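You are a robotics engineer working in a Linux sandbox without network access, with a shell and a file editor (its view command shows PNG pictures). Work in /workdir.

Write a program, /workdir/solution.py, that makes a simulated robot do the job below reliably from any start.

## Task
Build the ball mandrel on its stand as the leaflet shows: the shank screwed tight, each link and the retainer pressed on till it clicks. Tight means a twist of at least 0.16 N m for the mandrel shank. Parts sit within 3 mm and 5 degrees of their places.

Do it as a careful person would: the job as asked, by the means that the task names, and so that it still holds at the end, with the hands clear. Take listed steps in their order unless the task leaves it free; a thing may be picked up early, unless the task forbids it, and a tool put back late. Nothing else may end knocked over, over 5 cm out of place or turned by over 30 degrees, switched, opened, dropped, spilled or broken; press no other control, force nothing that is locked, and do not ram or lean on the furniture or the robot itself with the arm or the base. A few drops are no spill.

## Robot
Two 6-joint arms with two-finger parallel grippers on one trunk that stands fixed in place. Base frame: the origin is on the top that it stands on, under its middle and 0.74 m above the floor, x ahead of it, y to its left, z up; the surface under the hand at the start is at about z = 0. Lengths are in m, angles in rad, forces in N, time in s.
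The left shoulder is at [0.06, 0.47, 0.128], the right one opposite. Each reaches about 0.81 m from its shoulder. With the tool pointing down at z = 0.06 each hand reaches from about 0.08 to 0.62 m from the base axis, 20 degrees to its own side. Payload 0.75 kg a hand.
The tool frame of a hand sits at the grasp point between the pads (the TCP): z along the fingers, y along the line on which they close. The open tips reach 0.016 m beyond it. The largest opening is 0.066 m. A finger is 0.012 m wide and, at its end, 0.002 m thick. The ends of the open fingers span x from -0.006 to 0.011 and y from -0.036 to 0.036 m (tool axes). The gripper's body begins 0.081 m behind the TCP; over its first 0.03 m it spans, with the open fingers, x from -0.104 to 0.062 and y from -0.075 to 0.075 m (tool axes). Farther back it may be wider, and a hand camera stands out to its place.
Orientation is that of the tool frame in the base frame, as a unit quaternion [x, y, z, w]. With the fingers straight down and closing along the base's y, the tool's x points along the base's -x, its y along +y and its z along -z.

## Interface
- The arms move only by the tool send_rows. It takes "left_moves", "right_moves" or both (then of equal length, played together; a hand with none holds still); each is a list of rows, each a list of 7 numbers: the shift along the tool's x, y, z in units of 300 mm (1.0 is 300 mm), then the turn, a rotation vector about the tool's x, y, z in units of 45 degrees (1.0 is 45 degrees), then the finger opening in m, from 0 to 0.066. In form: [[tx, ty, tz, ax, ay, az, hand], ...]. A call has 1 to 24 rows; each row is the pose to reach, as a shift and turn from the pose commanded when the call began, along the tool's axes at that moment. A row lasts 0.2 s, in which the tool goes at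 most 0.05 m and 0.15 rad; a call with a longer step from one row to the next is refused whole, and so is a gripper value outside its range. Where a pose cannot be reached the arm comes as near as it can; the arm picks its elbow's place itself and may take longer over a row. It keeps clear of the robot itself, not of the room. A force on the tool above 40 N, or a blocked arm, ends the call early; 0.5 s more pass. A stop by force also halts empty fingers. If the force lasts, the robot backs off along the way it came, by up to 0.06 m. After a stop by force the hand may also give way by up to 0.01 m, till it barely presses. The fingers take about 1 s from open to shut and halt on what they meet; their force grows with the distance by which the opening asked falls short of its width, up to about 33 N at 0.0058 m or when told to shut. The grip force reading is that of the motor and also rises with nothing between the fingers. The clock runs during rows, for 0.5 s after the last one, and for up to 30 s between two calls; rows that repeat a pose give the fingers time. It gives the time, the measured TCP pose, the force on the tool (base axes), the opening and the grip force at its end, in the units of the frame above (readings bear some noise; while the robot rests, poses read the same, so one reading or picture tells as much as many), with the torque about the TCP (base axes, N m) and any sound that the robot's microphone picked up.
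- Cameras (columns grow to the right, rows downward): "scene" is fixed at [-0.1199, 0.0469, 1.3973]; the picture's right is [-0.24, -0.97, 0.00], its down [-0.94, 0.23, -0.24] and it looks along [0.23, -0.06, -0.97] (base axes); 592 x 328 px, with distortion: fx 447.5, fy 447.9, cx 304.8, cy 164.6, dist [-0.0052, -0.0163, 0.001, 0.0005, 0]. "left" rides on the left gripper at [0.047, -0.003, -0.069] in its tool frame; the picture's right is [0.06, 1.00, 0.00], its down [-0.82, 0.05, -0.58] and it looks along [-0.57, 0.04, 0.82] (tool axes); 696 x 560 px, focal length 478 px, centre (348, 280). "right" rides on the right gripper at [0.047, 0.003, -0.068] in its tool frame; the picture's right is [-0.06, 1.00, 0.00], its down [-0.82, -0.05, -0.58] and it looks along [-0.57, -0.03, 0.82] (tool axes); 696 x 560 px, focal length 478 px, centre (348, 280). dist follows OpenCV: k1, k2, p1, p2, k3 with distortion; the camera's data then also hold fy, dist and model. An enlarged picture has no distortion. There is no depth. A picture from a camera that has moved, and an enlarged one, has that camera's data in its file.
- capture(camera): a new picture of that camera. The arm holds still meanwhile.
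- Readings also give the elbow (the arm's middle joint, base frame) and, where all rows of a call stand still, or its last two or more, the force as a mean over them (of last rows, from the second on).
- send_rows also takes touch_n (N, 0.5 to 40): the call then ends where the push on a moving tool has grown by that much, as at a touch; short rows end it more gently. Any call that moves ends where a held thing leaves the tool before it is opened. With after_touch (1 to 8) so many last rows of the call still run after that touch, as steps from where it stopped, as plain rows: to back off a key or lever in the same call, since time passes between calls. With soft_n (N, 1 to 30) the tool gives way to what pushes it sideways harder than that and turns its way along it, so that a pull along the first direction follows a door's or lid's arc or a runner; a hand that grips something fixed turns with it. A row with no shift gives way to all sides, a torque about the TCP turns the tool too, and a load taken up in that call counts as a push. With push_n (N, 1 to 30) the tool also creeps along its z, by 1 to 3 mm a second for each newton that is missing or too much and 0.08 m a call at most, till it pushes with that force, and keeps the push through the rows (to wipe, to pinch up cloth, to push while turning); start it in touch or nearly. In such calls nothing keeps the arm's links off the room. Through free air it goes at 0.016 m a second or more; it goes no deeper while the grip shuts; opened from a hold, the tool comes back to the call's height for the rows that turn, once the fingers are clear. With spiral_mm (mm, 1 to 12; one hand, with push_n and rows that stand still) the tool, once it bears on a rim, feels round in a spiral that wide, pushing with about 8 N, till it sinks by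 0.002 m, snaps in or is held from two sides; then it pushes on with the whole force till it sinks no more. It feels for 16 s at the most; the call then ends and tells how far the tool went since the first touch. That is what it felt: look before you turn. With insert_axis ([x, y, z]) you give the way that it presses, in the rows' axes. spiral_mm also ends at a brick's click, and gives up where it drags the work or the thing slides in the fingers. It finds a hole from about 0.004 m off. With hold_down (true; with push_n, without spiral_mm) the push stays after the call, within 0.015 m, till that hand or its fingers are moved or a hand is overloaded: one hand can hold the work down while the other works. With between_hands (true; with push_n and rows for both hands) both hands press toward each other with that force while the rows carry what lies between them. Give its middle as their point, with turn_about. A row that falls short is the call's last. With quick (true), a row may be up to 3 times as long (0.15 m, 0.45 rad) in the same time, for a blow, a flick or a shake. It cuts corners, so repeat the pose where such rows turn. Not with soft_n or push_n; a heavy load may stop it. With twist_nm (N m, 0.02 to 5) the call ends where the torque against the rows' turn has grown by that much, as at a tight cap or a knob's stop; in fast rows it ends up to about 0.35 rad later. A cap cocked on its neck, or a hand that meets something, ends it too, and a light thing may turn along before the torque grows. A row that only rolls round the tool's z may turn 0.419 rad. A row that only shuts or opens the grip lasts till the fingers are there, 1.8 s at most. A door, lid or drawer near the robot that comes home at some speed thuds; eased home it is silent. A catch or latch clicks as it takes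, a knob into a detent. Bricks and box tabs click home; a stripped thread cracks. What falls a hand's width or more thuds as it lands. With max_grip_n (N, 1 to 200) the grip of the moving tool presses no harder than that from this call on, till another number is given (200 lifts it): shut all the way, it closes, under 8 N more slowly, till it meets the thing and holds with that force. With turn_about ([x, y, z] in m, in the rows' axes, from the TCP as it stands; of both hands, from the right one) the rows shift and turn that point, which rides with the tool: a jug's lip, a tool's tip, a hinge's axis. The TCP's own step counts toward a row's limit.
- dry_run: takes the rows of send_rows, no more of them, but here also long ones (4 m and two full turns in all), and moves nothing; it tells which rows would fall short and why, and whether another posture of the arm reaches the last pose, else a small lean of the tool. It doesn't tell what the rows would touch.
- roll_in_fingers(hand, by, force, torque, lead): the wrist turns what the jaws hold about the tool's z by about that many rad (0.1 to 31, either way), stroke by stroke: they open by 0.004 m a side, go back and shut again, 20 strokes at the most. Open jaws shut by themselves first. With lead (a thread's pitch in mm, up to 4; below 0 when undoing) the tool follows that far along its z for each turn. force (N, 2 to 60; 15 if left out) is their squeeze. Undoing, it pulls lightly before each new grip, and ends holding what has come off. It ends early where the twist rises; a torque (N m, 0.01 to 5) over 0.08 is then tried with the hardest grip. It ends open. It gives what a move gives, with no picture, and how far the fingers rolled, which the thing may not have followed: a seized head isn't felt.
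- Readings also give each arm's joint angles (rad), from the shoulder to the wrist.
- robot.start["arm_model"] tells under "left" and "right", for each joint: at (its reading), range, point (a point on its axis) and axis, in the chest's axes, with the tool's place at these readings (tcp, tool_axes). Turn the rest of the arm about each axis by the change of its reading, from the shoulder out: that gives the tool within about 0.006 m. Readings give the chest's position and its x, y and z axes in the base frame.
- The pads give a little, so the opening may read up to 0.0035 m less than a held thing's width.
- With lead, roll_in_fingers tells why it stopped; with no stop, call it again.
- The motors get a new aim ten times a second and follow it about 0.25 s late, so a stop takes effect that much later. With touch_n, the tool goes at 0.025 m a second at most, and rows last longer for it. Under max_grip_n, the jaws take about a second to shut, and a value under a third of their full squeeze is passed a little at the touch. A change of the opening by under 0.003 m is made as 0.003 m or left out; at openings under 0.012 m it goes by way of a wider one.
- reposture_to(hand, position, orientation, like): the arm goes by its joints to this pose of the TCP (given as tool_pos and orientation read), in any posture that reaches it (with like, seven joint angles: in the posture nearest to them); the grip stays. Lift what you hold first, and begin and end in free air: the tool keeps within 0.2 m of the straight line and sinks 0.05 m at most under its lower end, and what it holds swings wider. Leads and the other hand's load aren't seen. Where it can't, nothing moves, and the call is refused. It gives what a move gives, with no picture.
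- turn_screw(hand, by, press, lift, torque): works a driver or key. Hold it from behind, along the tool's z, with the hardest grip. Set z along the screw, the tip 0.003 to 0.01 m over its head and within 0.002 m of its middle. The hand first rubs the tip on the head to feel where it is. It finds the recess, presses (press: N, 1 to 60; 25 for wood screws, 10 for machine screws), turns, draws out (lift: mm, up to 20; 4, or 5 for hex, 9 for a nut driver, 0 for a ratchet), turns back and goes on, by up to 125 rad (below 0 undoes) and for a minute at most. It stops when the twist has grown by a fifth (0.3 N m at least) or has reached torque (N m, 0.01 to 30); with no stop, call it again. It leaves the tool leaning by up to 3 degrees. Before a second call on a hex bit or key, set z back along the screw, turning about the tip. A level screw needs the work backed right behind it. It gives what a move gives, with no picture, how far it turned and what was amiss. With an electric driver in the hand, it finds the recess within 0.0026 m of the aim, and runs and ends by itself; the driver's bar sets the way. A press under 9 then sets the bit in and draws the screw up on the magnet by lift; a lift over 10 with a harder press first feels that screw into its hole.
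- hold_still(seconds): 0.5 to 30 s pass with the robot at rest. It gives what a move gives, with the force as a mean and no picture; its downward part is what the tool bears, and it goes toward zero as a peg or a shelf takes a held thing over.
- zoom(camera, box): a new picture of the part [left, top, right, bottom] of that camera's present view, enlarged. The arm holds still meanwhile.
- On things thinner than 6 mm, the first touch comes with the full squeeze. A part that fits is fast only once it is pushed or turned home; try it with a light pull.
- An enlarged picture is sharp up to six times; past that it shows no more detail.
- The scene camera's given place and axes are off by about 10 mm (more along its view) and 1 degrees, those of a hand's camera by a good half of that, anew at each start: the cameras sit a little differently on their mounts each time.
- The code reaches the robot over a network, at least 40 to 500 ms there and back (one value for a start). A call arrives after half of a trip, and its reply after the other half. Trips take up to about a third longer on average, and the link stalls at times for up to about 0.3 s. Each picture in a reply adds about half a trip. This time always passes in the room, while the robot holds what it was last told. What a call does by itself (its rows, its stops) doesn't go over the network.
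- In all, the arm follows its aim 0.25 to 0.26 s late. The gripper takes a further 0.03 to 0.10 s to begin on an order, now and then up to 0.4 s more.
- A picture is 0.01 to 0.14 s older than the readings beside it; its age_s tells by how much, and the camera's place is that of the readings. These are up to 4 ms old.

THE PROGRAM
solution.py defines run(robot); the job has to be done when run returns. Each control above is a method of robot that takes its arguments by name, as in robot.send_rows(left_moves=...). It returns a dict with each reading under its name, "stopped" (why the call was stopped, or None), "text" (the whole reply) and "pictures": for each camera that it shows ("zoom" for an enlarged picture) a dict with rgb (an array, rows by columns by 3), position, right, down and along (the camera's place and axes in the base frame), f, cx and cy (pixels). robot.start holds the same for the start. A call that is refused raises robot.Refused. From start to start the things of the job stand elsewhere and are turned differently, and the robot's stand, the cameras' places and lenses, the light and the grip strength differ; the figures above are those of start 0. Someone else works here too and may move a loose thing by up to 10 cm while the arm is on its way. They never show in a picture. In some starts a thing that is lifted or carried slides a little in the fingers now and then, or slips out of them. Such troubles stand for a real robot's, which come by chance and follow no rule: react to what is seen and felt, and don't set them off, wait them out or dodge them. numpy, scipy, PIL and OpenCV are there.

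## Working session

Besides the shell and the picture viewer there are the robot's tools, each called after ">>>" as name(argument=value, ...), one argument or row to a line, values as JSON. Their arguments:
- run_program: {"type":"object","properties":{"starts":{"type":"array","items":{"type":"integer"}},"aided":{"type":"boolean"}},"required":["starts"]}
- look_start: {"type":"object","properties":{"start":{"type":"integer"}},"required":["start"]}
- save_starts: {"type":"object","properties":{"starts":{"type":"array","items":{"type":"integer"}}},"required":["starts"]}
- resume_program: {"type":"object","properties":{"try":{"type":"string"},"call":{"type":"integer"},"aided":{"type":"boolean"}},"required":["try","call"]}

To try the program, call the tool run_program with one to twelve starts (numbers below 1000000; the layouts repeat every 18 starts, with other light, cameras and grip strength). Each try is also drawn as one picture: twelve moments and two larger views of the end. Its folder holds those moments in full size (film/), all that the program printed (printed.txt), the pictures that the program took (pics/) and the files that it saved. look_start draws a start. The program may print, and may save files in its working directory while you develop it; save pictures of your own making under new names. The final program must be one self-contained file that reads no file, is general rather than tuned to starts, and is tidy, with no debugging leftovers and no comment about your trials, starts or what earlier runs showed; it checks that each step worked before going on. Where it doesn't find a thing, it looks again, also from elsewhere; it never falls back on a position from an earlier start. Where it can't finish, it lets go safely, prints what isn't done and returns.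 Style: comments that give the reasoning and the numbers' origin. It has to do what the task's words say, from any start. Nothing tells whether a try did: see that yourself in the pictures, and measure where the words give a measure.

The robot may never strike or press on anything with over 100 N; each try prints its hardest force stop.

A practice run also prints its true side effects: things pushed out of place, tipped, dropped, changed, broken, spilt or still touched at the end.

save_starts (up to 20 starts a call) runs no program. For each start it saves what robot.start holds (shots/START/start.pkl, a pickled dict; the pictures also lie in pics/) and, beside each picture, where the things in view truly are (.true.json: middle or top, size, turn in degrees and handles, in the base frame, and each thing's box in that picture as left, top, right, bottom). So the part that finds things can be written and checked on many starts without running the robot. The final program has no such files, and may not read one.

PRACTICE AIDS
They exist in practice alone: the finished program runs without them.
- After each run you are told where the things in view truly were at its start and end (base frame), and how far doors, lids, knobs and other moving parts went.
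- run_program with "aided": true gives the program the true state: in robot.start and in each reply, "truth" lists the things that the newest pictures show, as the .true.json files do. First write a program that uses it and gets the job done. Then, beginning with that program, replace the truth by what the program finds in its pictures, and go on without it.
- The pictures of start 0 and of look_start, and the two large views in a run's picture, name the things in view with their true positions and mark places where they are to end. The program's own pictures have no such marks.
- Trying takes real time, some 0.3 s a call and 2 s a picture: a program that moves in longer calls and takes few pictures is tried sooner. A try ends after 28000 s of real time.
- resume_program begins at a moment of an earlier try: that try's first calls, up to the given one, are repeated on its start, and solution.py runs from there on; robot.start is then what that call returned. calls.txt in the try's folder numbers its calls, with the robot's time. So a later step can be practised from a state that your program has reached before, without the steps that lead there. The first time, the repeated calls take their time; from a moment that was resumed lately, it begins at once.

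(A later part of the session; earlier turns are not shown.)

View /workdir/tmp/a.png

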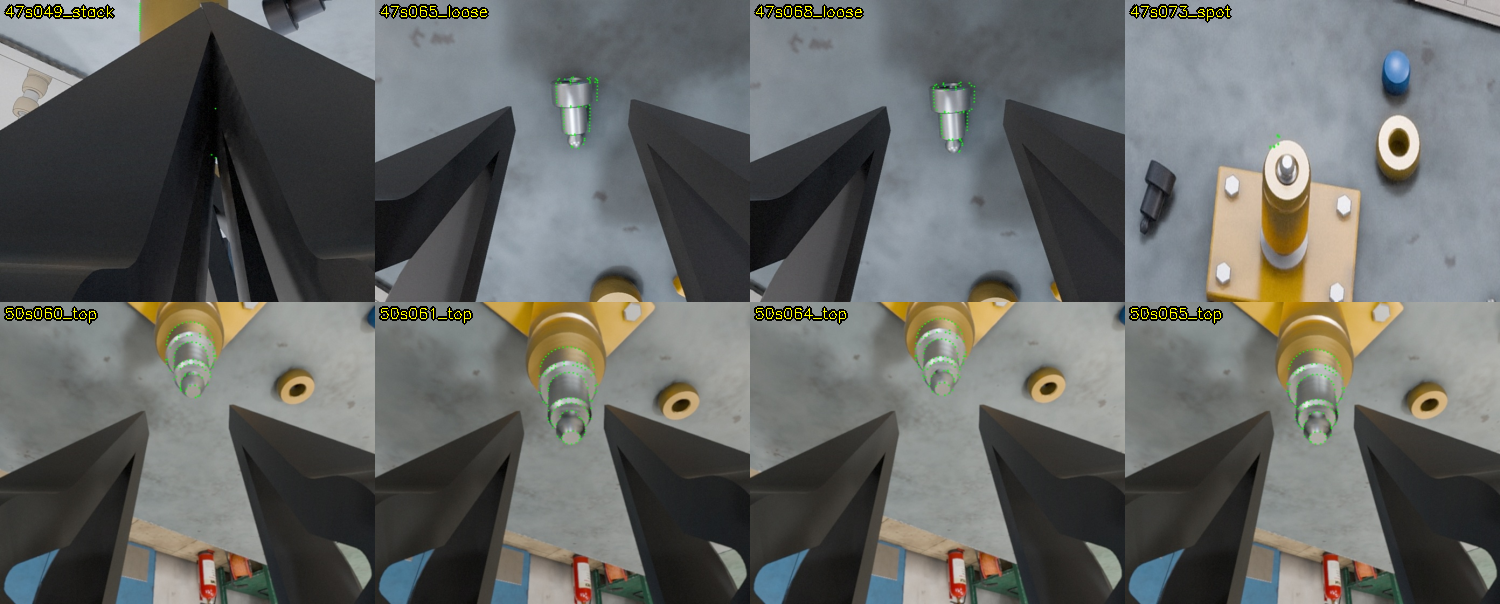

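```bash
cd /workdir && wc -l src/*.py && cat src/a_geom.py src/b_shapes.py
```

```text
  107 src/a_geom.py
  195 src/b_shapes.py
  207 src/c_vision.py
   66 src/d_chain.py
  235 src/e_arm.py
  150 src/f_room.py
  165 src/g_find.py
  150 src/h_job.py
  585 src/i_job.py
 1860 total
from collections import Counter, namedtuple
from itertools import islice, product

import cv2
import numpy as np
from scipy.optimize import least_squares
from scipy.spatial import ConvexHull
from scipy.spatial.distance import cdist
from scipy.spatial.transform import Rotation

MM = 1e-3
DEG = np.pi / 180
X, Y, UP = np.eye(3)


class Trouble(Exception):
    """A step did not work out; the message says what was seen or felt."""


class Lost(Trouble):
    """A part was looked for from everywhere, in vain."""


# ---------------------------------------------------------------- poses (4 x 4 matrices)

def unit(v):
    v = np.asarray(v, float)
    return v / np.maximum(np.linalg.norm(v, axis=-1, keepdims=True), 1e-12)


def norm(v):
    return float(np.linalg.norm(v))


def rot(vector):
    return Rotation.from_rotvec(vector).as_matrix()


def rotvec(matrix):
    return Rotation.from_matrix(matrix[:3, :3]).as_rotvec()


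def frame(place=(0, 0, 0), axes=np.eye(3)):
    pose = np.eye(4)
    pose[:3, :3], pose[:3, 3] = axes, place
    return pose


def inv(pose):
    return frame(-pose[:3, :3].T @ pose[:3, 3], pose[:3, :3].T)


def put(pose, points):
    return np.asarray(points, float) @ pose[:3, :3].T + pose[:3, 3]


def put_balls(pose, balls):
    return np.c_[put(pose, balls[:, :3]), balls[:, 3]]


def shifted(pose, by):
    return frame(by) @ pose


def turned(pose, by, about):
    return frame(about - rot(by) @ about, rot(by)) @ pose


def swing(a, b):
    """The shortest turn that takes direction a to direction b."""
    axis = np.cross(a, b)
    if norm(axis) < 1e-9 and np.dot(a, b) < 0:
        return np.pi * unit(np.cross(a, [0.3, 0.9, 0.1]))
    return unit(axis) * np.arctan2(norm(axis), np.dot(a, b))


def gap(goal, pose):
    """Shift and turn (base axes) that lead from pose to goal."""
    return np.r_[goal[:3, 3] - pose[:3, 3], rotvec(goal @ inv(pose))]


def moved(pose, step):
    return frame(pose[:3, 3] + step[:3], rot(step[3:]) @ pose[:3, :3])


def heading(angle):
    return np.array([np.cos(angle), np.sin(angle), 0.0])


def bearing(v):
    return float(np.arctan2(v[1], v[0]))


def wrap(angle):
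    return (angle + np.pi) % (2 * np.pi) - np.pi


def flat(pose):
    """The pose set level on the table."""
    return frame([*pose[:2, 3], 0], rot(bearing(pose[:3, 0]) * UP))


def tool_axes(yaw, pitch):
    """Fingers down, then pitched toward the heading yaw; the hand camera trails behind them."""
    return rot(yaw * UP) @ rot(-pitch * Y) @ np.diag([-1.0, 1.0, -1.0])


# ---------------------------------------------------------------- shapes
# A shape gives the edges that an eye sees of it, and tells which points it hides.

class Lathe:
    """A turned body. Its profile lists (radius, height) in mm, from the bottom round the
    outside to the top; a third entry marks a corner that shows no line (smooth shading)."""

    CELL = 0.1 * MM

    def __init__(self, profile):
        self.r, self.z = np.array([p[:2] for p in profile], float).T * MM
        self.sharp = np.array([len(p) == 2 for p in profile])
        self.radius, self.height = self.r.max(), self.z.max()
        self.middle = np.array([0, 0, (self.z.min() + self.height) / 2])
        corners = np.round(np.c_[self.r, self.z - self.z.min()] / self.CELL).astype(np.int32) + [0, 2]
        corners[corners[:, 0] == 0, 0] = -3
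        solid = np.zeros(corners.max(0)[::-1] + 3, np.uint8)
        # Shrunk by a cell, so that a point on the surface does not hide itself.
        self.solid = cv2.erode(cv2.fillPoly(solid, [corners], 1), np.ones((3, 3), np.uint8)) > 0
        # Its bulk as a row of balls (x, y, z, radius) along the axis.
        rows = np.linspace(0, len(solid), 2 * int(self.height / 0.012 + 1) + 1).astype(int)[1::2]
        self.balls = np.array([[0, 0, self.z.min() + row * self.CELL,
                                np.flatnonzero(self.solid[row]).max() * self.CELL + MM] for row in rows])
        self.bulk = np.average(self.balls[:, :3], 0, self.balls[:, 3] ** 2)

    def edges(self, eye, spacing):
        r, z = self.r, self.z
        dr, dz = np.diff(r), np.diff(z)
        away, height = np.hypot(eye[0], eye[1]), eye[2]
        points, tangents = [], []
        for k in np.flatnonzero(r > 0):
            count = max(8, int(2 * np.pi * r[k] / spacing))
            phi = (np.arange(count) + 0.5) * 2 * np.pi / count
            before, after = (dz[j] * (away * np.cos(phi) - r[j]) > dr[j] * (height - z[j])
                             for j in (max(k - 1, 0), min(k, len(dr) - 1)))
            phi = phi[(before | after) if self.sharp[k] else (before ^ after)]
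            points.append(np.c_[r[k] * np.cos(phi), r[k] * np.sin(phi), z[k] + 0 * phi])
            tangents.append(np.c_[-np.sin(phi), np.cos(phi), 0 * phi])
        for k in np.flatnonzero(dz > 0):
            # Outline of a cone: where its surface turns away from the eye.
            cos = (r[k] - dr[k] * (z[k] - height) / dz[k]) / max(away, 1e-9)
            count = int(np.hypot(dr[k], dz[k]) / spacing + 0.5)
            if abs(cos) < 1 and count:
                t = (np.arange(count)[:, None] + 0.5) / count
                for side in (-1, 1):
                    out = np.array([cos, side * np.sqrt(1 - cos * cos), 0])
                    points.append((r[k] + t * dr[k]) * out + (z[k] + t * dz[k]) * UP)
                    tangents.append(np.tile(unit(dr[k] * out + dz[k] * UP), (count, 1)))
        spin = rot(bearing(eye) * UP).T
        points, tangents = np.vstack(points) @ spin, np.vstack(tangents) @ spin
        seen = ~self.hides(eye, points)
        return points[seen], tangents[seen]

    def hides(self, eye, points):
        way = unit(eye - points)
        # Fine steps off the point itself, even ones through the body's bounding ball.
        reach = np.hypot(self.radius, self.height - self.middle[2])
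        through = ((self.middle - points) * way).sum(1)[:, None] + np.linspace(-reach, reach, 30)
        steps = np.c_[np.tile(np.geomspace(0.4, 6, 8) * MM, (len(points), 1)), through]
        steps = np.clip(steps, 0.4 * MM, np.linalg.norm(eye - points, axis=1)[:, None])
        on_ray = points[:, None] + steps[..., None] * way[:, None]
        rows = np.round((on_ray[..., 2] - self.z.min()) / self.CELL).astype(int) + 2
        cols = np.round(np.hypot(on_ray[..., 0], on_ray[..., 1]) / self.CELL).astype(int)
        last_row, last_col = np.array(self.solid.shape) - 1
        return self.solid[np.clip(rows, 0, last_row), np.minimum(cols, last_col)].any(1)


def along_lines(corners, spacing):
    """Points and tangents along an open line through the corners."""
    points, tangents = [], []
    for a, b in zip(corners[:-1], corners[1:]):
        count = max(1, int(norm(b - a) / spacing + 0.5))
        points.append(a + (np.arange(count)[:, None] + 0.5) / count * (b - a))
        tangents.append(np.tile(unit(b - a), (count, 1)))
    return np.vstack(points), np.vstack(tangents)


class Lines:
    """Edges that are seen from every side."""

    def __init__(self, *lines):
        self.lines = lines

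    def edges(self, eye, spacing):
        return tuple(map(np.vstack, zip(*(along_lines(line, spacing) for line in self.lines))))

    def hides(self, eye, points):
        return np.zeros(len(points), bool)


class Block:
    """A convex body that only hides."""

    def __init__(self, corners):
        self.planes = ConvexHull(corners).equations

    def edges(self, eye, spacing):
        return np.zeros((0, 3)), np.zeros((0, 3))

    def hides(self, eye, points):
        start = points @ self.planes[:, :3].T + self.planes[:, 3]
        rate = (eye - points) @ self.planes[:, :3].T
        cross = -start / np.where(abs(rate) < 1e-12, 1e-12, rate)
        enter = np.where(rate < 0, cross, 0).max(1)
        leave = np.where(rate >= 0, cross, 1).min(1)
        return np.maximum(enter, 0) < np.minimum(leave, 1)


class Plate(Lines):
    """The stand's plate, 80 x 120 x 12 mm. Its rounded rims show no crisp line, so only the
    outline counts: 1 mm over the foot of the sides that face the eye, 1 mm under the top of the others."""

    def __init__(self):
        super().__init__(np.array([[-40, -60, 1], [40, -60, 1], [40, 60, 1], [-40, 60, 1], [-40, -60, 1]]) * MM)

    def edges(self, eye, spacing):
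        points, tangents = super().edges(eye, 2 * spacing)
        faces_eye = ((eye - points) * np.cross(tangents, UP)).sum(1) > 0
        points[~faces_eye, 2] = 11.2 * MM
        return points, tangents


class Group:
    """Shapes at fixed poses in one frame, which hide each other."""

    def __init__(self, members):
        self.members = list(members)

    def edges(self, eye, spacing):
        found = []
        for shape, pose in self.members:
            points, tangents = shape.edges(put(inv(pose), eye), spacing)
            points, tangents = put(pose, points), tangents @ pose[:3, :3].T
            seen = ~Group(m for m in self.members if m[1] is not pose).hides(eye, points)
            found.append((points[seen], tangents[seen]))
        return tuple(map(np.vstack, zip(*found)))

    def hides(self, eye, points):
        hidden = np.zeros(len(points), bool)
        for shape, pose in self.members if len(points) else ():
            back = inv(pose)
            hidden |= shape.hides(put(back, eye), put(back, points))
        return hidden


# The parts' profiles, measured from close pictures of them.
SOFT = "smooth"


def pin(foot, ball):
    """The 16 mm shaft that takes a ball, and the ball end (of that radius) on top of it."""
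    return [(8, foot), (8, foot + 16.8), (6.8, foot + 18), (0.72 * ball, foot + 18),
            (0.72 * ball, foot + 20, SOFT), (ball, foot + 22.5, SOFT), (ball, foot + 25, SOFT),
            (0.6 * ball, foot + 28), (0, foot + 28)]


def link(socket, ball):
    return Lathe([(0, 11), (socket, 11, SOFT), (socket, 1.2), (socket + 1.1, 0), (11.1, 0), (12, 0.9),
                  (12, 13.1), (11.1, 14)] + pin(14, ball))


SHAPES = {
    "shank": Lathe([(0, 18), (6.3, 18, SOFT), (6.3, 1.1), (7.4, 0), (18, 0), (19, 1), (19, 59), (18, 60)]
                   + pin(60, 5.5)),
    "steel link": link(6.0, 5.0),
    "black link": link(5.3, 4.0),
    "ball": Lathe([(8.2, 16, SOFT), (8.2, 1), (9.2, 0), (16.7, 0), (18.1, 4.1, SOFT), (18.65, 8.5, SOFT),
                   (18.1, 12.9, SOFT), (16.7, 17), (9.2, 17), (8.2, 16)]),
    "retainer": Lathe([(0, 11), (4.3, 11, SOFT), (4.3, 1), (5.3, 0), (12, 0), (12, 12.5, SOFT), (10.5, 16),
                       (6, 17.5, SOFT), (0, 18)]),
}
POST_TOP, STUD_TOP = 40 * MM, 56 * MM
THREAD = [(6 if k % 2 else 4.9, 40 + 0.96 * k, SOFT) for k in range(14)]
POST = Lathe([(0, 12), (20, 12), (20, 20), (13, 22), (13, 40)] + THREAD + [(4.9, 53.5), (4.9, 56), (0, 56)])
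HEXAGON = np.array([heading(k * np.pi / 3) for k in range(7)]) * 7.1 * MM
BOLTS = Lines(*(HEXAGON + np.array([x, y, 16]) * MM for x in (-27, 27) for y in (-47, 47)))
STAND = Group([(Plate(), frame()), (BOLTS, frame()), (POST, frame())])

# The leaflet is an A3 page that leans back on a strut; its y axis points to the back. Whatever
# stands behind it is out of sight, so its bulk takes in a good stretch there.
PAGE = np.array([[-210, -97, 0], [210, -97, 0], [210, 42, 265], [-210, 42, 265]]) * MM
LEAFLET_BULK = np.vstack([PAGE, PAGE * [1, 0, 1] + 0.35 * Y])

# One finger in tool axes (mm; y from half the opening): its outline as the hand camera sees
# it, and the corners of its bulk.
FINGER_OUTLINE = np.array([[13.5, 12.2, -8.3], [8.5, 1.5, 16.2], [8.7, -0.1, 15.9], [-1.2, -0.1, 15.9],
                           [-17.1, 4.9, -22.5]]) * MM
FINGER_BULK = np.array([[9, -0.3, 16.5], [9, 1.9, 16.5], [-1.6, -0.3, 16.5], [-1.6, 1.9, 16.5],
                        [24, 5, -55], [23, 32, -55], [-31, 8, -55], [-28, 32, -55]]) * MM


def both_fingers(corners, opening):
    return [(corners + opening / 2 * Y) * [1, side, 1] for side in (-1, 1)]
```

```bash
cd /workdir && cat src/c_vision.py src/d_chain.py
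```

```text
# ---------------------------------------------------------------- fitting shapes to pictures

class View:
    """A picture with its camera's pose (columns: right, down, along) and what blocks its sight."""

    def __init__(self, picture, pose=None):
        self.rgb, self.f = picture["rgb"], picture["f"]
        self.centre = np.array([picture["cx"], picture["cy"]]) - 0.5
        if "dist" in picture:
            plain = np.array([[self.f, 0, self.centre[0]], [0, self.f, self.centre[1]], [0, 0, 1]])
            lens = plain.copy()
            lens[1, 1] = picture.get("fy", self.f)
            self.rgb = cv2.undistort(self.rgb, lens, np.array(picture["dist"], float), None, plain)
        self.pose = camera_pose(picture) if pose is None else pose
        self.size = np.array(self.rgb.shape[1::-1])
        self.smooth = cv2.GaussianBlur(self.rgb.astype(np.float32), (0, 0), 0.8)
        self.blockers = []
        self.maps = {}

    @property
    def eye(self):
        return self.pose[:3, 3]

    def depth(self, points):
        return (points - self.eye) @ self.pose[:3, 2]

    def project(self, points):
        local = (points - self.eye) @ self.pose[:3, :3]
        return self.centre + self.f * local[..., :2] / np.maximum(local[..., 2:], 1e-3)

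    def ray(self, pixels):
        flat = (np.asarray(pixels, float) - self.centre) / self.f
        return np.concatenate([flat, np.ones_like(flat[..., :1])], -1) @ self.pose[:3, :3].T

    def on_level(self, pixels, height):
        ray = self.ray(pixels)
        return self.eye + ray * (height - self.eye[2]) / np.minimum(ray[..., 2:], -1e-3)

    def inside(self, pixels, margin=3):
        return ((pixels > margin) & (pixels < self.size - 1 - margin)).all(-1)

    def clear(self, points):
        return ~Group(self.blockers).hides(self.eye, points)

    def colours(self, pixels):
        pixels = np.asarray(pixels, np.float32)
        flat = pixels.reshape(-1, 1, 2) if pixels.ndim < 3 else pixels
        found = cv2.remap(self.smooth, flat, None, cv2.INTER_LINEAR, borderMode=cv2.BORDER_REPLICATE)
        return found.reshape(pixels.shape[:-1] + (3,))

    def edge_maps(self, shrink):
        """For eight directions, how clearly an edge faces that way (0 to 1), at 1 / shrink size."""
        if shrink not in self.maps:
            small = cv2.resize(self.smooth, None, fx=1 / shrink, fy=1 / shrink, interpolation=cv2.INTER_AREA)
            dx, dy = (cv2.Sobel(small, cv2.CV_32F, k, 1 - k) / 8 for k in (1, 0))
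            xx, yy, xy = (dx * dx).sum(2), (dy * dy).sum(2), (dx * dy).sum(2)
            power = (xx + yy) / (cv2.blur(small.mean(2), (7, 7)) + 25) ** 2
            strength, double = power / (power + 0.07 ** 2), np.arctan2(2 * xy, xx - yy)
            maps = np.array([strength * np.maximum(np.cos(double - k * np.pi / 4), 0) ** 2 for k in range(8)])
            # Less the mean over all directions, so that mere clutter scores nothing.
            self.maps[shrink] = np.array([cv2.GaussianBlur(m, (0, 0), 0.8) for m in maps - maps.mean(0)],
                                         np.float32)
        return self.maps[shrink]


def camera_pose(picture):
    axes = np.array([picture[k] for k in ("right", "down", "along")], float).T
    return frame(picture["position"], Rotation.from_matrix(axes).as_matrix())


def take_picture(robot, camera, pose, at, field):
    """A picture from a camera at that pose; with at, enlarged round that point till it is field (m) high."""
    lens = robot.start["pictures"][camera]
    size = np.array(lens["rgb"].shape[1::-1])
    local = UP if at is None else put(inv(pose), at)
    zoom = 1 if at is None else min(6, size[1] / lens["f"] * local[2] / field)
    if zoom < 1.3:
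        return robot.capture(camera=camera)["pictures"][camera]
    middle = np.array([lens["cx"], lens["cy"]]) + lens["f"] * local[:2] / local[2]
    corner = np.clip(middle - size / zoom / 2, 0, size - size / zoom)
    return robot.zoom(camera=camera, box=[int(v) for v in (*corner, *(corner + size / zoom))])["pictures"]["zoom"]


class Scene:
    """The fixed camera."""

    def __init__(self, robot):
        self.robot, self.pose = robot, camera_pose(robot.start["pictures"]["scene"])

    def look(self, at=None, field=None):
        return View(take_picture(self.robot, "scene", self.pose, at, field), self.pose)


def outline(view, shape, pose, spacing, everything=False):
    """A shape's edge points in sight: places, pixels and the edges' normals in the picture."""
    points, tangents = shape.edges(put(inv(pose), view.eye), spacing)
    points, tangents = put(pose, points), tangents @ pose[:3, :3].T
    pixels = view.project(points)
    along = unit(view.project(points + 0.1 * MM * tangents) - pixels)
    keep = view.depth(points) > 0.02
    if not everything:
        keep &= view.inside(pixels) & view.clear(points)
    # Rims that fall together in the picture, as those of a chamfer seen from afar, count once.
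    cell = spacing * view.f / max(np.mean(view.depth(points)), 0.02) if len(points) else 1
    crowd = (cdist(pixels, pixels) < 0.8 * cell) & (abs(along @ along.T) > 0.8)
    keep &= crowd.sum(1) * (0.618 * np.arange(len(points)) % 1) < 1
    return points[keep], pixels[keep], along[keep, ::-1] * [1, -1]


def search(view, shape, poses, pivot, reach, grain):
    """Slides each of the poses across the picture by up to reach (m), in steps of about grain (m).
    Gives (score, pose) for each, best first; the pivot (shape axes) keeps its depth."""
    found = []
    shrink = max(1, int(round(grain * view.f / view.depth(put(poses[0], pivot)))))
    maps = view.edge_maps(shrink)
    for pose in poses:
        middle = put(pose, pivot)
        depth = view.depth(middle)
        _, pixels, normals = outline(view, shape, pose, 1.5 * grain, everything=reach > 15 * MM)
        span = int(reach * view.f / max(depth, 0.02) / shrink) + 1
        total = np.zeros((2 * span + 1, 2 * span + 1), np.float32)
        faces = np.round(np.arctan2(normals[:, 1], normals[:, 0]) / (np.pi / 8)).astype(int) % 8
        for (u, v), k in zip(np.round((pixels + 0.5) / shrink - 0.5).astype(int) - span, faces):
            top, left = max(-v, 0), max(-u, 0)
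            patch = maps[k, v + top:max(v + 2 * span + 1, 0), u + left:max(u + 2 * span + 1, 0)]
            total[top:top + patch.shape[0], left:left + patch.shape[1]] += patch
        v, u = np.unravel_index(total.argmax(), total.shape)
        by = view.pose[:3, :2] @ np.array([u - span, v - span]) * shrink * depth / view.f
        # The part is turned with the ray that leads to it, so that it looks the same there.
        new = turned(shifted(pose, by), swing(middle - view.eye, middle + by - view.eye), middle + by)
        found.append((total[v, u] / max(len(pixels), 10), new))
    return sorted(found, key=lambda item: -item[0])


def nearest_edges(view, pixels, normals, width):
    """How far along each normal (px) the picture's nearest clear edge lies, and how clear it is."""
    steps = np.arange(-2.5 * width - 1.5, 2.5 * width + 1.6, 0.5)
    line = pixels[:, None] + steps[:, None] * normals[:, None]
    side = (normals[:, ::-1] * [1, -1])[:, None]
    strips = np.array([view.colours(line + k * side) for k in (-3, -1.5, 0, 1.5, 3)])
    colours = strips.mean(0)
    # Contrast relative to the brightness there, less what runs across the edge's direction.
    level = colours.mean((1, 2))[:, None] + 25
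    slope = np.linalg.norm(np.gradient(colours, 0.5, axis=1), axis=2) / level
    aslant = np.linalg.norm(strips[3] - strips[1], axis=2) / 3 / level
    clarity = np.clip((slope - aslant - 0.015) / 0.05, 0, 1)
    peak = (slope[:, 1:-1] >= slope[:, :-2]) & (slope[:, 1:-1] > slope[:, 2:])
    merit = peak * (clarity * np.minimum(slope, 0.2) ** 0.5)[:, 1:-1] * np.exp(-0.5 * (steps[1:-1] / width) ** 2)
    rows, best = np.arange(len(pixels)), merit.argmax(1) + 1
    before, at, after = (slope[rows, best + k] for k in (-1, 0, 1))
    fine = np.clip(0.5 * (before - after) / np.minimum(before - 2 * at + after, -1e-9), -0.5, 0.5)
    return steps[best] + 0.5 * fine, clarity[rows, best] * (merit.max(1) > 0)


# A fitted pose, the share of its edges that were found, the place of its pivot, and the length (m)
# of its edges in sight.
Fit = namedtuple("Fit", "pose score pivot length")


def support(fit):
    """Edges found count for a fit, edges missed against it, and those out of sight not at all."""
    return (fit.score - 0.45) * fit.length


def refine(view, shape, pose, pivot, prior, spread, spacing, widths=(5, 4, 3, 2, 1.5, 1.2, 1, 1)):
    """Pulls a pose onto the picture's edges. spread is the doubt about the prior pose: six
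    deviations (base axes) of the pivot's place and of the turn."""
    belief = np.diag(1 / np.asarray(spread, float) ** 2)
    for width in widths:
        points, pixels, normals = outline(view, shape, pose, spacing)
        if len(points) < 12:
            return Fit(pose, 0.0, put(pose, pivot), 0.0)
        offsets, clarity = nearest_edges(view, pixels, normals, width)
        middle = put(pose, pivot)
        plane = np.c_[normals * view.f, -((pixels - view.centre) * normals).sum(1)]
        pull = plane @ view.pose[:3, :3].T / view.depth(points)[:, None]
        slopes = np.c_[pull, np.cross(points - middle, pull)]
        back = np.r_[put(prior, pivot) - middle, rotvec(prior @ inv(pose))]
        step = np.zeros(6)
        for _ in range(4):
            # Neighbouring points share their errors: together they count as 60 of half a pixel.
            trust = clarity / (1 + ((offsets - slopes @ step) / (0.7 * width)) ** 2)
            trust *= min(1, 60 / len(points)) / (0.5 * width) ** 2
            weight = slopes.T @ (slopes * trust[:, None])
            step = np.linalg.solve(weight + belief, slopes.T @ (trust * offsets) + belief @ back)
        pose = shifted(turned(pose, step[3:], middle), step[:3])
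    score = float(np.mean(clarity * (abs(offsets - slopes @ step) < 1.2)))
    return Fit(pose, score, put(pose, pivot), len(points) * spacing)


def locate(view, shape, guesses, pivot, reach, spread, tries=2, grain=0.6 * MM):
    """The best fit of a shape within reach (m, across the picture) of any of the guessed poses."""
    grain = max(grain, 2.5 * view.depth(put(guesses[0], pivot)) / view.f)
    found = search(view, shape, guesses, pivot, reach, grain)
    return max((refine(view, shape, pose, pivot, pose, spread, 1.2 * grain) for _, pose in found[:tries]),
               key=lambda fit: fit.score)


def doubt(place, turn):
    return np.r_[np.broadcast_to(place, 3) * MM, np.broadcast_to(turn, 3) * DEG]


def at_depths(view, pose, pivot, steps):
    """The pose moved along its line of sight by each of the steps (mm)."""
    return [shifted(pose, unit(put(pose, pivot) - view.eye) * step * MM) for step in steps]


# ---------------------------------------------------------------- an arm's kinematics

class Chain:
    """The six joints that move, from robot.start["arm_model"], as they lie at zero readings:
    waist, shoulder and elbow place the wrist, where the axes of the last three meet."""

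    MOVING = [0, 1, 3, 4, 5, 6]

    def __init__(self, model, chest):
        self.range = np.array(model["range"])[self.MOVING]
        axes, points, back = [], [], chest
        for j in self.MOVING:
            axes.append(np.round(back[:3, :3] @ model["axis"][j]))
            points.append(put(back, model["point"][j]))
            back = turned(back, -model["at"][j] * axes[-1], points[-1])
        self.axes, self.points = np.array(axes), np.array(points)
        self.tool = frame(put(back, model["tcp"]))
        self.shoulder, elbow, self.wrist = self.points[[1, 2, 4]]
        self.upper, self.lean = norm(elbow - self.shoulder), np.arctan2(*(elbow - self.shoulder)[[0, 2]])
        self.fore, self.hand = norm(self.wrist - elbow), norm(self.tool[:3, 3] - self.wrist)

    def links(self, joints):
        """For each joint, how all beyond it has moved from the zero posture."""
        poses, pose = [], np.eye(4)
        for angle, axis, point in zip(joints, self.axes, self.points):
            turn = cv2.Rodrigues(angle * axis)[0]
            pose = pose @ frame(point - turn @ point, turn)
            poses.append(pose)
        return poses

    def forward(self, joints):
        return self.links(joints)[-1] @ self.tool

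    def jacobian(self, joints, point=(0, 0, 0)):
        """How a point (tool axes) shifts and the tool turns with each joint."""
        links = self.links(joints)
        tcp = put(links[-1] @ self.tool, point)
        axes = np.array([link[:3, :3] @ axis for link, axis in zip(links, self.axes)])
        points = np.array([put(link, point) for link, point in zip(links, self.points)])
        return np.c_[np.cross(axes, tcp - points), axes].T

    def inverse(self, pose, near=None):
        """Joints for a tool pose, elbow up; of the wrist's two ways the one nearer to near.
        None where the arm is too short."""
        wrist = pose[:3, 3] - self.hand * pose[:3, 2] - self.shoulder
        span = norm(wrist)
        cos = (span ** 2 - self.upper ** 2 - self.fore ** 2) / (2 * self.upper * self.fore)
        if abs(cos) >= 1:
            return None
        bend = np.arccos(cos)
        waist = bearing(wrist)
        shoulder = (np.arctan2(np.hypot(*wrist[:2]), wrist[2]) - self.lean
                    - np.arctan2(self.fore * np.sin(bend), self.upper + self.fore * cos))
        elbow = bend + self.lean
        rest = (cv2.Rodrigues(waist * UP)[0] @ cv2.Rodrigues((shoulder + elbow) * Y)[0]).T @ pose[:3, :3]
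        roll, tilt = np.arctan2(rest[1, 2], rest[0, 2]), np.arccos(np.clip(rest[2, 2], -1, 1))
        spin = np.arctan2(rest[2, 1], -rest[2, 0])
        ways = np.array([[waist, shoulder, elbow, roll, tilt, spin],
                         [waist, shoulder, elbow, wrap(roll + np.pi), -tilt, wrap(spin + np.pi)]]) * self.axes.sum(1)
        return ways[0] if near is None else min(ways, key=lambda way: abs(way - near)[3:].sum())

    def room(self, joints):
        """How far (rad) the joints are from their limits."""
        return float(np.minimum(joints - self.range[:, 0], self.range[:, 1] - joints).min())
```

```bash
cd /workdir && cat src/e_arm.py src/f_room.py
```

```text
# ---------------------------------------------------------------- one arm with its camera

OPEN = 0.066
ROW_SHIFT, ROW_TURN, ROWS = 0.3, np.pi / 4, 24
# The hand's bulk as balls (x, y, z, radius in mm, tool axes): rail, camera, the housing
# opposite it, motor and wrist; and one finger (y from half the opening).
HAND_BALLS = np.array([[0, y, -88, 24] for y in (-58, -29, 0, 29, 58)]
                      + [[53, 0, -79, 14], [-88, -13, -112, 22], [-88, 13, -112, 22], [-58, 0, -125, 22],
                         [-5, 0, -122, 35], [0, 0, -160, 35], [0, 0, -200, 42]]) * MM
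FINGER_BALLS = np.array([[3.5, 0, 10, 5], [2.5, 3, -1, 8], [1, 7, -16, 13], [-1, 13, -35, 20],
                         [-3, 17, -56, 26]]) * MM
FINGER_COUNT = 2 * len(FINGER_BALLS)


class Arm:
    """Poses are true ones: the readings corrected by the joints' zero errors. Only aim, the
    pose last commanded, is kept in the robot's own terms."""

    def __init__(self, robot, name):
        self.robot, self.name = robot, name
        self.side = 1 if name == "left" else -1
        start = robot.start
        self.chain = Chain(start["arm_model"][name], frame(start["chest position"]))
        self.errors = np.zeros(6)
        self.take_readings(start)
        self.aim = self.reading
        self.grip = min(self.opening, OPEN)
        # The camera's place on the hand as the robot's description gives it.
        self.mount = self.stated_mount = camera_pose({
            "position": [0.0471, -0.003 * self.side, -0.0683], "right": [0.0606 * self.side, 0.9982, 0],
            "down": [-0.8169, 0.0494 * self.side, -0.5746], "along": [-0.5736, 0.035 * self.side, 0.8184]})
        self.held = None        # the part in the fingers, its pose in tool axes
        self.exit = None        # at close quarters: the pose and the opening for a straight way out
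        self.heard = ""
        self.cut_short = False
        self.stuck = 0

    def take_readings(self, reply):
        self.reading = frame(reply[self.name + "_tool_pos"],
                             Rotation.from_quat(reply[self.name + "_orientation"]).as_matrix())
        self.read_joints = np.array(reply[self.name + "_joint angles"])[Chain.MOVING]
        self.opening = reply[self.name + "_gripper_width"]
        self.wrench = np.r_[reply.get(self.name + "_mean force", reply[self.name + "_ft_force"]),
                            reply[self.name + "_ft_torque"]]

    def corrected(self, reading, read_joints, errors):
        return self.chain.forward(read_joints + errors) @ inv(self.chain.forward(read_joints)) @ reading

    @property
    def pose(self):
        return self.corrected(self.reading, self.read_joints, self.errors)

    @property
    def joints(self):
        return self.read_joints + self.errors

    @property
    def rolled(self):
        """The last joint's angle, counted about the tool's z: clockwise as the hand sees it."""
        return self.joints[5] * self.chain.axes[5, 2]

    @property
    def pushing(self):
        """The downward push (N) by the shoulder's torque alone, which the other joints' friction doesn't blur."""
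        slopes = self.chain.jacobian(self.joints)[:, 1]
        return float(slopes @ self.wrench / min(slopes[2], -0.1))

    @property
    def twisting(self):
        """The torque (N m) against a roll about the tool's z."""
        return float(-self.wrench[3:] @ self.pose[:3, 2])

    def as_read(self, joints):
        return self.chain.forward(joints - self.errors)

    def solve(self, pose, margin=0.1):
        """Joints for a pose, if the arm works well there: off its limits, not quite stretched,
        and with the wrist bent, since a straight wrist has to whirl for small corrections."""
        joints = self.chain.inverse(pose)
        if joints is None or self.chain.room(joints - self.errors) < margin:
            return None
        return joints if joints[4] > 0.2 + margin and joints[2] > self.chain.lean + 0.2 + margin else None

    def balls(self, joints, opening=None, load=None):
        """The arm's bulk as balls (x, y, z, radius), with a load's (in tool axes) if given."""
        opening = self.opening if opening is None else opening
        links = self.chain.links(joints)
        tool = links[-1] @ self.chain.tool
        local = np.vstack([(FINGER_BALLS + [0, opening / 2, 0, 0]) * [1, side, 1, 1] for side in (-1, 1)]
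                          + [HAND_BALLS] + ([] if load is None else [load]))
        elbow, wrist = put(links[1], self.chain.points[2]), put(links[2], self.chain.wrist)
        limbs = np.vstack([np.linspace(elbow, wrist, 7)[:-1], np.linspace(elbow, self.chain.shoulder, 6)[1:3]])
        return np.vstack([put_balls(tool, local), np.c_[limbs, np.full(len(limbs), 0.04)]])

    def rows(self, aims):
        rows, turn = [], np.zeros(3)
        for step in (inv(self.aim) @ aim for aim in aims):
            # Past half a turn the rotation vector has to grow on; the short way round is another move.
            least = rotvec(step)
            turn = min(least, least - 2 * np.pi * unit(least), key=lambda way: norm(way - turn))
            rows.append(np.r_[step[:3, 3] / ROW_SHIFT, turn / ROW_TURN, self.grip].tolist())
        return {self.name + "_moves": rows}

    def send(self, aims, **options):
        """Runs through the aims. After a stop or a shortfall the robot's aim is about where
        the tool stands, and the rest is left out."""
        self.stuck = 0
        for first in range(0, len(aims), ROWS):
            batch = aims[first:first + ROWS]
            reply = self.robot.send_rows(**self.rows(batch), **options)
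            self.take_readings(reply)
            self.cut_short = bool(reply["stopped"]) or "out of reach" in reply["text"]
            self.heard += str(reply.get("heard") or "")
            self.aim = self.reading if self.cut_short else batch[-1]
            if self.cut_short or reply.get("heard"): log("  !!", self.name, short(reply))  #DEV
            if self.held is not None and self.grip == 0 and self.opening < 0.004:
                kind, self.held = self.held.kind, None
                raise Trouble("the %s slipped out of the fingers" % kind)
            if self.cut_short:
                break

    def step(self, by, pace=0.03, rest=1, **options):
        """Moves the aim by a shift and turn (base axes), in a straight line."""
        count = int(max(norm(by[:3]) / pace, norm(by[3:]) / 0.12)) + 1
        aims = [moved(self.aim, by * (k + 1) / count) for k in range(count)]
        self.send(aims + aims[-1:] * rest, **options)

    def roll(self, angle, lead=0.0, rest=1, **options):
        """Turns the last joint alone, while the tool advances by lead (m) a turn."""
        count = int(abs(angle) / 0.4) + 1
        aims = [self.aim @ frame(part * lead / (2 * np.pi) * UP, rot(part * UP))
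                for part in np.linspace(0, angle, count + 1)[1:]]
        self.send(aims + aims[-1:] * rest, **options)

    def relax(self):
        """Takes the aim back to where the tool stands, so that it no longer presses or twists."""
        self.step(gap(self.reading, self.aim), pace=0.008)

    def miss(self, goal):
        """Shift and turn that are lacking for a pose. With a part in hand, its mouth is what counts."""
        mouth = np.eye(4) if self.held is None else frame(self.held.pose[:3, 3])
        return gap(goal @ mouth, self.pose @ mouth)

    def nudge(self, goal, slack=0.0, pace=0.01, **options):
        """Leads the aim on by what each joint lacks for the goal. Shoulder and elbow have much friction
        and move in jerks: they are left alone for small errors (slack: m of height), which the
        other joints make up for. The shoulder gets a larger lead while it doesn't follow."""
        before = self.chain.inverse(self.reading, self.read_joints)
        wanted = self.chain.inverse(goal, self.joints)
        if wanted is None or before is None:
            raise Trouble("the %s arm is too short for a move" % self.name)
        lack = wanted - self.chain.inverse(self.pose, self.joints)
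        used = abs(lack) >= [0, slack / 0.5, 0.01, 0, 0, 0]
        if not used.all():
            mouth = np.zeros(3) if self.held is None else self.held.pose[:3, 3]
            slopes = self.chain.jacobian(wanted, mouth) / doubt((0.3, 0.3, 0.5 + slack / MM), (0.7, 0.7, 1.5))[:, None]
            lack[used], lack[~used] = np.linalg.lstsq(slopes[:, used], slopes @ lack, rcond=0.02)[0], 0
        lead = lack - 0.25 * np.clip(lack, -0.02, 0.02)
        if self.stuck * lack[1] > 0:
            lead[1] += np.clip(lack[1], -0.006, 0.006)
        aimed = self.chain.inverse(self.aim, before)
        self.step(gap(self.chain.forward(aimed + lead), self.chain.forward(aimed)), pace, **options)
        gone = self.read_joints[1] - before[1]
        self.stuck = np.sign(lack[1]) if gone * np.sign(lack[1]) < 0.3 * abs(lack[1]) else 0

    def settle(self, goal, level=1.0, height=1.5, tries=12, pace=0.01):
        """Creeps up on a pose till it is within so many mm of it, sideways and in height.
        Friction alone reads as a push of up to some 10 N; more means that something is in the way."""
        for attempt in range(tries + 1):
            miss = self.miss(goal)
            if norm(miss[:2]) < level * MM and abs(miss[2]) < height * MM and norm(miss[3:5]) < 1.2 * DEG:
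                return True
            if attempt < tries:
                self.nudge(goal, 0.7 * height * MM, pace)
                if self.cut_short or (self.pushing > 16 and miss[2] < 0):
                    raise Trouble("the %s hand met something" % self.name)
        log("  unsettled", fmt(miss), level, height)  #DEV
        return False

    def travel(self, path):
        """Follows straight lines in the joints through the postures of a path. Fast joints read as
        a force on the tool, which with the heavy shank in hand soon comes to the robot's limit."""
        heavy = self.held is not None and self.held.kind == "shank"
        pace = np.array([0.06, 0.025, 0.035, 0.1, 0.1, 0.1] if heavy else [0.09, 0.055, 0.07, 0.2, 0.2, 0.2])
        aims, last = [], self.joints
        for joints in path:
            count = int((abs(joints - last) / pace).max()) + 1
            while True:
                poses = [self.as_read(between) for between in np.linspace(last, joints, count + 1)]
                steps = np.array([gap(b, a) for a, b in zip(poses, poses[1:])])
                if (np.linalg.norm(steps.reshape(-1, 2, 3), axis=2) < [0.04, 0.13]).all():
                    break
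                count += 1
            # The arm trails its aim and would cut the corner without a pause there.
            aims += poses[1:] + poses[-1:]
            last = joints
        # The aim leads the tool by some millimetres, so the first row is a short one.
        self.send([moved(self.aim, gap(aims[0], self.aim) / 2)] + aims)
        if self.cut_short:
            raise Trouble("the %s arm was stopped on its way" % self.name)

    def allows(self, path):
        """Whether the robot would follow a path: it keeps its own distance from its body."""
        stops = [self.joints] + list(path)
        count = ROWS // len(path)
        aims = [self.as_read(a + (b - a) * (k + 1) / count) for a, b in zip(stops, stops[1:]) for k in range(count)]
        try:
            return "fall short" not in self.robot.dry_run(**self.rows(aims))["text"]
        except self.robot.Refused:
            return True

    def fingers(self, opening, **options):
        self.grip = min(opening, OPEN)
        self.send([self.aim] * 2, **options)

    def look(self, at=None, field=None):
        picture = take_picture(self.robot, self.name, self.pose @ self.mount, at, field)
        # The arm creeps on for a while after a move; the picture tells where it has got to.
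        self.reading = camera_pose(picture) @ inv(self.stated_mount)
        view = View(picture, self.pose @ self.mount)
        view.blockers = [(Block(corners), self.pose) for corners in both_fingers(FINGER_BULK, self.opening)]
        return view

    def find_mount(self, picture):
        """Where the camera sits on the hand, from the open fingers' outline in its picture."""
        view = View(picture, self.stated_mount)
        shape, tips = Lines(*both_fingers(FINGER_OUTLINE, self.opening)), np.array([4, 0, 16]) * MM
        found = search(view, shape, at_depths(view, frame(), tips, range(-24, 25, 2)), tips, 15 * MM, 0.6 * MM)
        fit = max((refine(view, shape, pose, tips, frame(), doubt(8, 0.4), MM) for _, pose in found[:3]),
                  key=lambda fit: fit.score)
        if fit.score > 0.8:
            self.mount = inv(fit.pose) @ self.stated_mount
        return fit.score > 0.8


# ---------------------------------------------------------------- what stands where

class Part:
    """One of the mandrel's parts. Its frame has the origin in the bottom face and z up its axis."""

    def __init__(self, kind, pose):
        self.kind, self.shape, self.pose = kind, SHAPES[kind], pose

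    @property
    def middle(self):
        return put(self.pose, self.shape.bulk)

    @property
    def tilt(self):
        return float(np.arccos(np.clip(self.pose[2, 2], -1, 1)))

    @property
    def yaw(self):
        return bearing(np.cross(self.pose[:3, 1], UP))

    @property
    def balls(self):
        return put_balls(self.pose, self.shape.balls)


def resting(shape, point, yaw, tilt):
    """The pose of a shape on the table with its bulk over a point, its axis tilted toward yaw."""
    axes = rot(yaw * UP) @ rot(tilt * Y)
    place = np.array([point[0], point[1], 0]) - axes @ shape.bulk
    place[2] = (shape.r * np.sin(tilt) - shape.z * np.cos(tilt)).max()
    return frame(place, axes)


class Room:
    """The things that the arms have to keep off, and ways between them."""

    # The robot's own mast, which leans back by 15 degrees, and the arms' pedestals, as balls.
    BODY = np.array([[0, 0, 0.015, 0.05], [0, 0, 0.065, 0.038]]
                    + [[-0.27 * (z - 0.07), 0, z, 0.022] for z in np.arange(0.1, 0.7, 0.02)]
                    + [[0.06, y, z, 0.065] for y in (-0.47, 0.47) for z in (0.02, 0.07, 0.12)]
                    + [[*([0.06, y, 0] + 0.075 * heading(k * np.pi / 6)), 0.03] for y in (-0.47, 0.47)
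                       for k in range(12)])
    PLATE = np.array([[x, y, z] for x in (-40, 40) for y in (-60, 60) for z in (0, 17)]) * MM
    # On the way the arms pass over anything that may lie about unseen: the shank is 38 mm thick.
    LITTER = 0.038

    def __init__(self, arms):
        self.arms = arms
        self.stand = self.leaflet = None
        self.stack, self.loose = [], []
        self.margin = 0.04      # till the arms are surveyed
        self.dice = np.random.default_rng(0)

    def gauge(self, arm, but=()):
        """A function that tells how far each of some balls (rows) is from each thing (columns; the
        last one is the table), for all things but those named."""
        groups = [self.BODY] + [other.balls(other.joints) for other in self.arms if other not in (arm, *but)]
        groups += [part.balls for part in self.stack + self.loose if part not in but]
        blocks = []
        if self.stand is not None:
            groups.append(put_balls(self.stand, POST.balls))
            blocks.append(Block(put(self.stand, self.PLATE)))
        if self.leaflet is not None:
            blocks.append(Block(put(self.leaflet, LEAFLET_BULK)))
        things, firsts = np.vstack(groups), np.cumsum([0] + [len(group) for group in groups[:-1]])

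        def distances(balls):
            gaps = [np.minimum.reduceat(cdist(balls[:, :3], things[:, :3]) - things[:, 3], firsts, axis=1)]
            gaps += [(balls[:, :3] @ block.planes[:, :3].T + block.planes[:, 3]).max(1) for block in blocks]
            return np.column_stack(gaps + [balls[:, 2]]) - balls[:, 3:]
        return distances

    def routes(self, arm, goal):
        """Paths (lists of postures) from where an arm stands to a posture, simple ones first."""
        distances, load = self.gauge(arm), None if arm.held is None else arm.held.balls

        def gaps(joints):
            return distances(arm.balls(joints, max(arm.opening, arm.grip), load))

        start = arm.joints
        margins = np.full(gaps(start).shape[1], self.margin)
        margins[-1] += self.LITTER
        # Near the path's ends, each ball may come a little closer to each thing than it is there.
        ends = [(end, gaps(end) - 0.3 * abs(gaps(end)) - MM) for end in (start, goal)]

        def free(a, b):
            for joints in np.linspace(a, b, int(abs(b - a).max() / 0.04) + 2):
                needed = np.minimum(*(tight + 0.06 * max(norm(joints - end) - 0.25, 0) for end, tight in ends))
                if (gaps(joints) < np.minimum(needed, margins)).any():
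                    return False
            return True

        def raised(joints, by):
            return joints - by * np.eye(6)[1]

        def ideas():
            yield []
            for by in (0.15, 0.35, 0.6):
                yield [raised(start, by)]
                yield [raised(goal, by)]
                yield [raised(start, by), raised(goal, by)]
            for count in range(150):
                via = raised(start + self.dice.random(6) * (goal - start), 0.3) + self.dice.normal(0, 0.3, 6)
                yield [via] if count % 2 else [raised(start, 0.2), via, raised(goal, 0.2)]

        for vias in ideas():
            stops = [start] + vias + [goal]
            if (all(arm.chain.room(via) > 0.1 and via[4] > 0.25 and via[2] > 0.4 for via in vias)
                    and all(free(a, b) for a, b in zip(stops, stops[1:]))):
                yield stops[1:]

    def go(self, arm, goal, then=()):
        """Takes an arm to a posture, if there is a way and the robot also lets it go on to those of then."""
        for path in islice(self.routes(arm, goal), 4):
            if arm.allows(path + list(then)):
                arm.travel(path)
                return True
        return False


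class Survey:
    """The joints' zero errors put the hands some millimetres and degrees off their readings.
    Pictures of the stand from several postures give these errors, and the stand's pose with them."""

    def __init__(self, room):
        self.room, self.sights = room, []

    def add(self, arm, stand):
        self.sights.append((arm, arm.reading, arm.read_joints, inv(arm.pose) @ stand))
        arms = self.room.arms
        # The wrist's joints may be degrees off, those that carry the arm less.
        spread = np.tile([2, 1, 1, 3, 3, 3], 2) * DEG

        def stand_pose(x):
            return frame([x[0], x[1], 0], rot(x[2] * UP))

        def misfit(x):
            errors = dict(zip(arms, x[3:].reshape(2, 6)))
            gaps = [gap(by.corrected(reading, joints, errors[by]) @ seen, stand_pose(x)) / doubt(0.5, 0.2)
                    for by, reading, joints, seen in self.sights]
            return np.r_[np.ravel(gaps), x[3:] / spread]

        first = np.r_[stand[:2, 3], bearing(stand[:3, 0]), np.ravel([each.errors for each in arms])]
        x = least_squares(misfit, first, loss="soft_l1", f_scale=2, x_scale=0.01).x
        self.room.stand = stand_pose(x)
        for each, errors in zip(arms, x[3:].reshape(2, 6)):
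            each.errors = errors
        return misfit(x)
```

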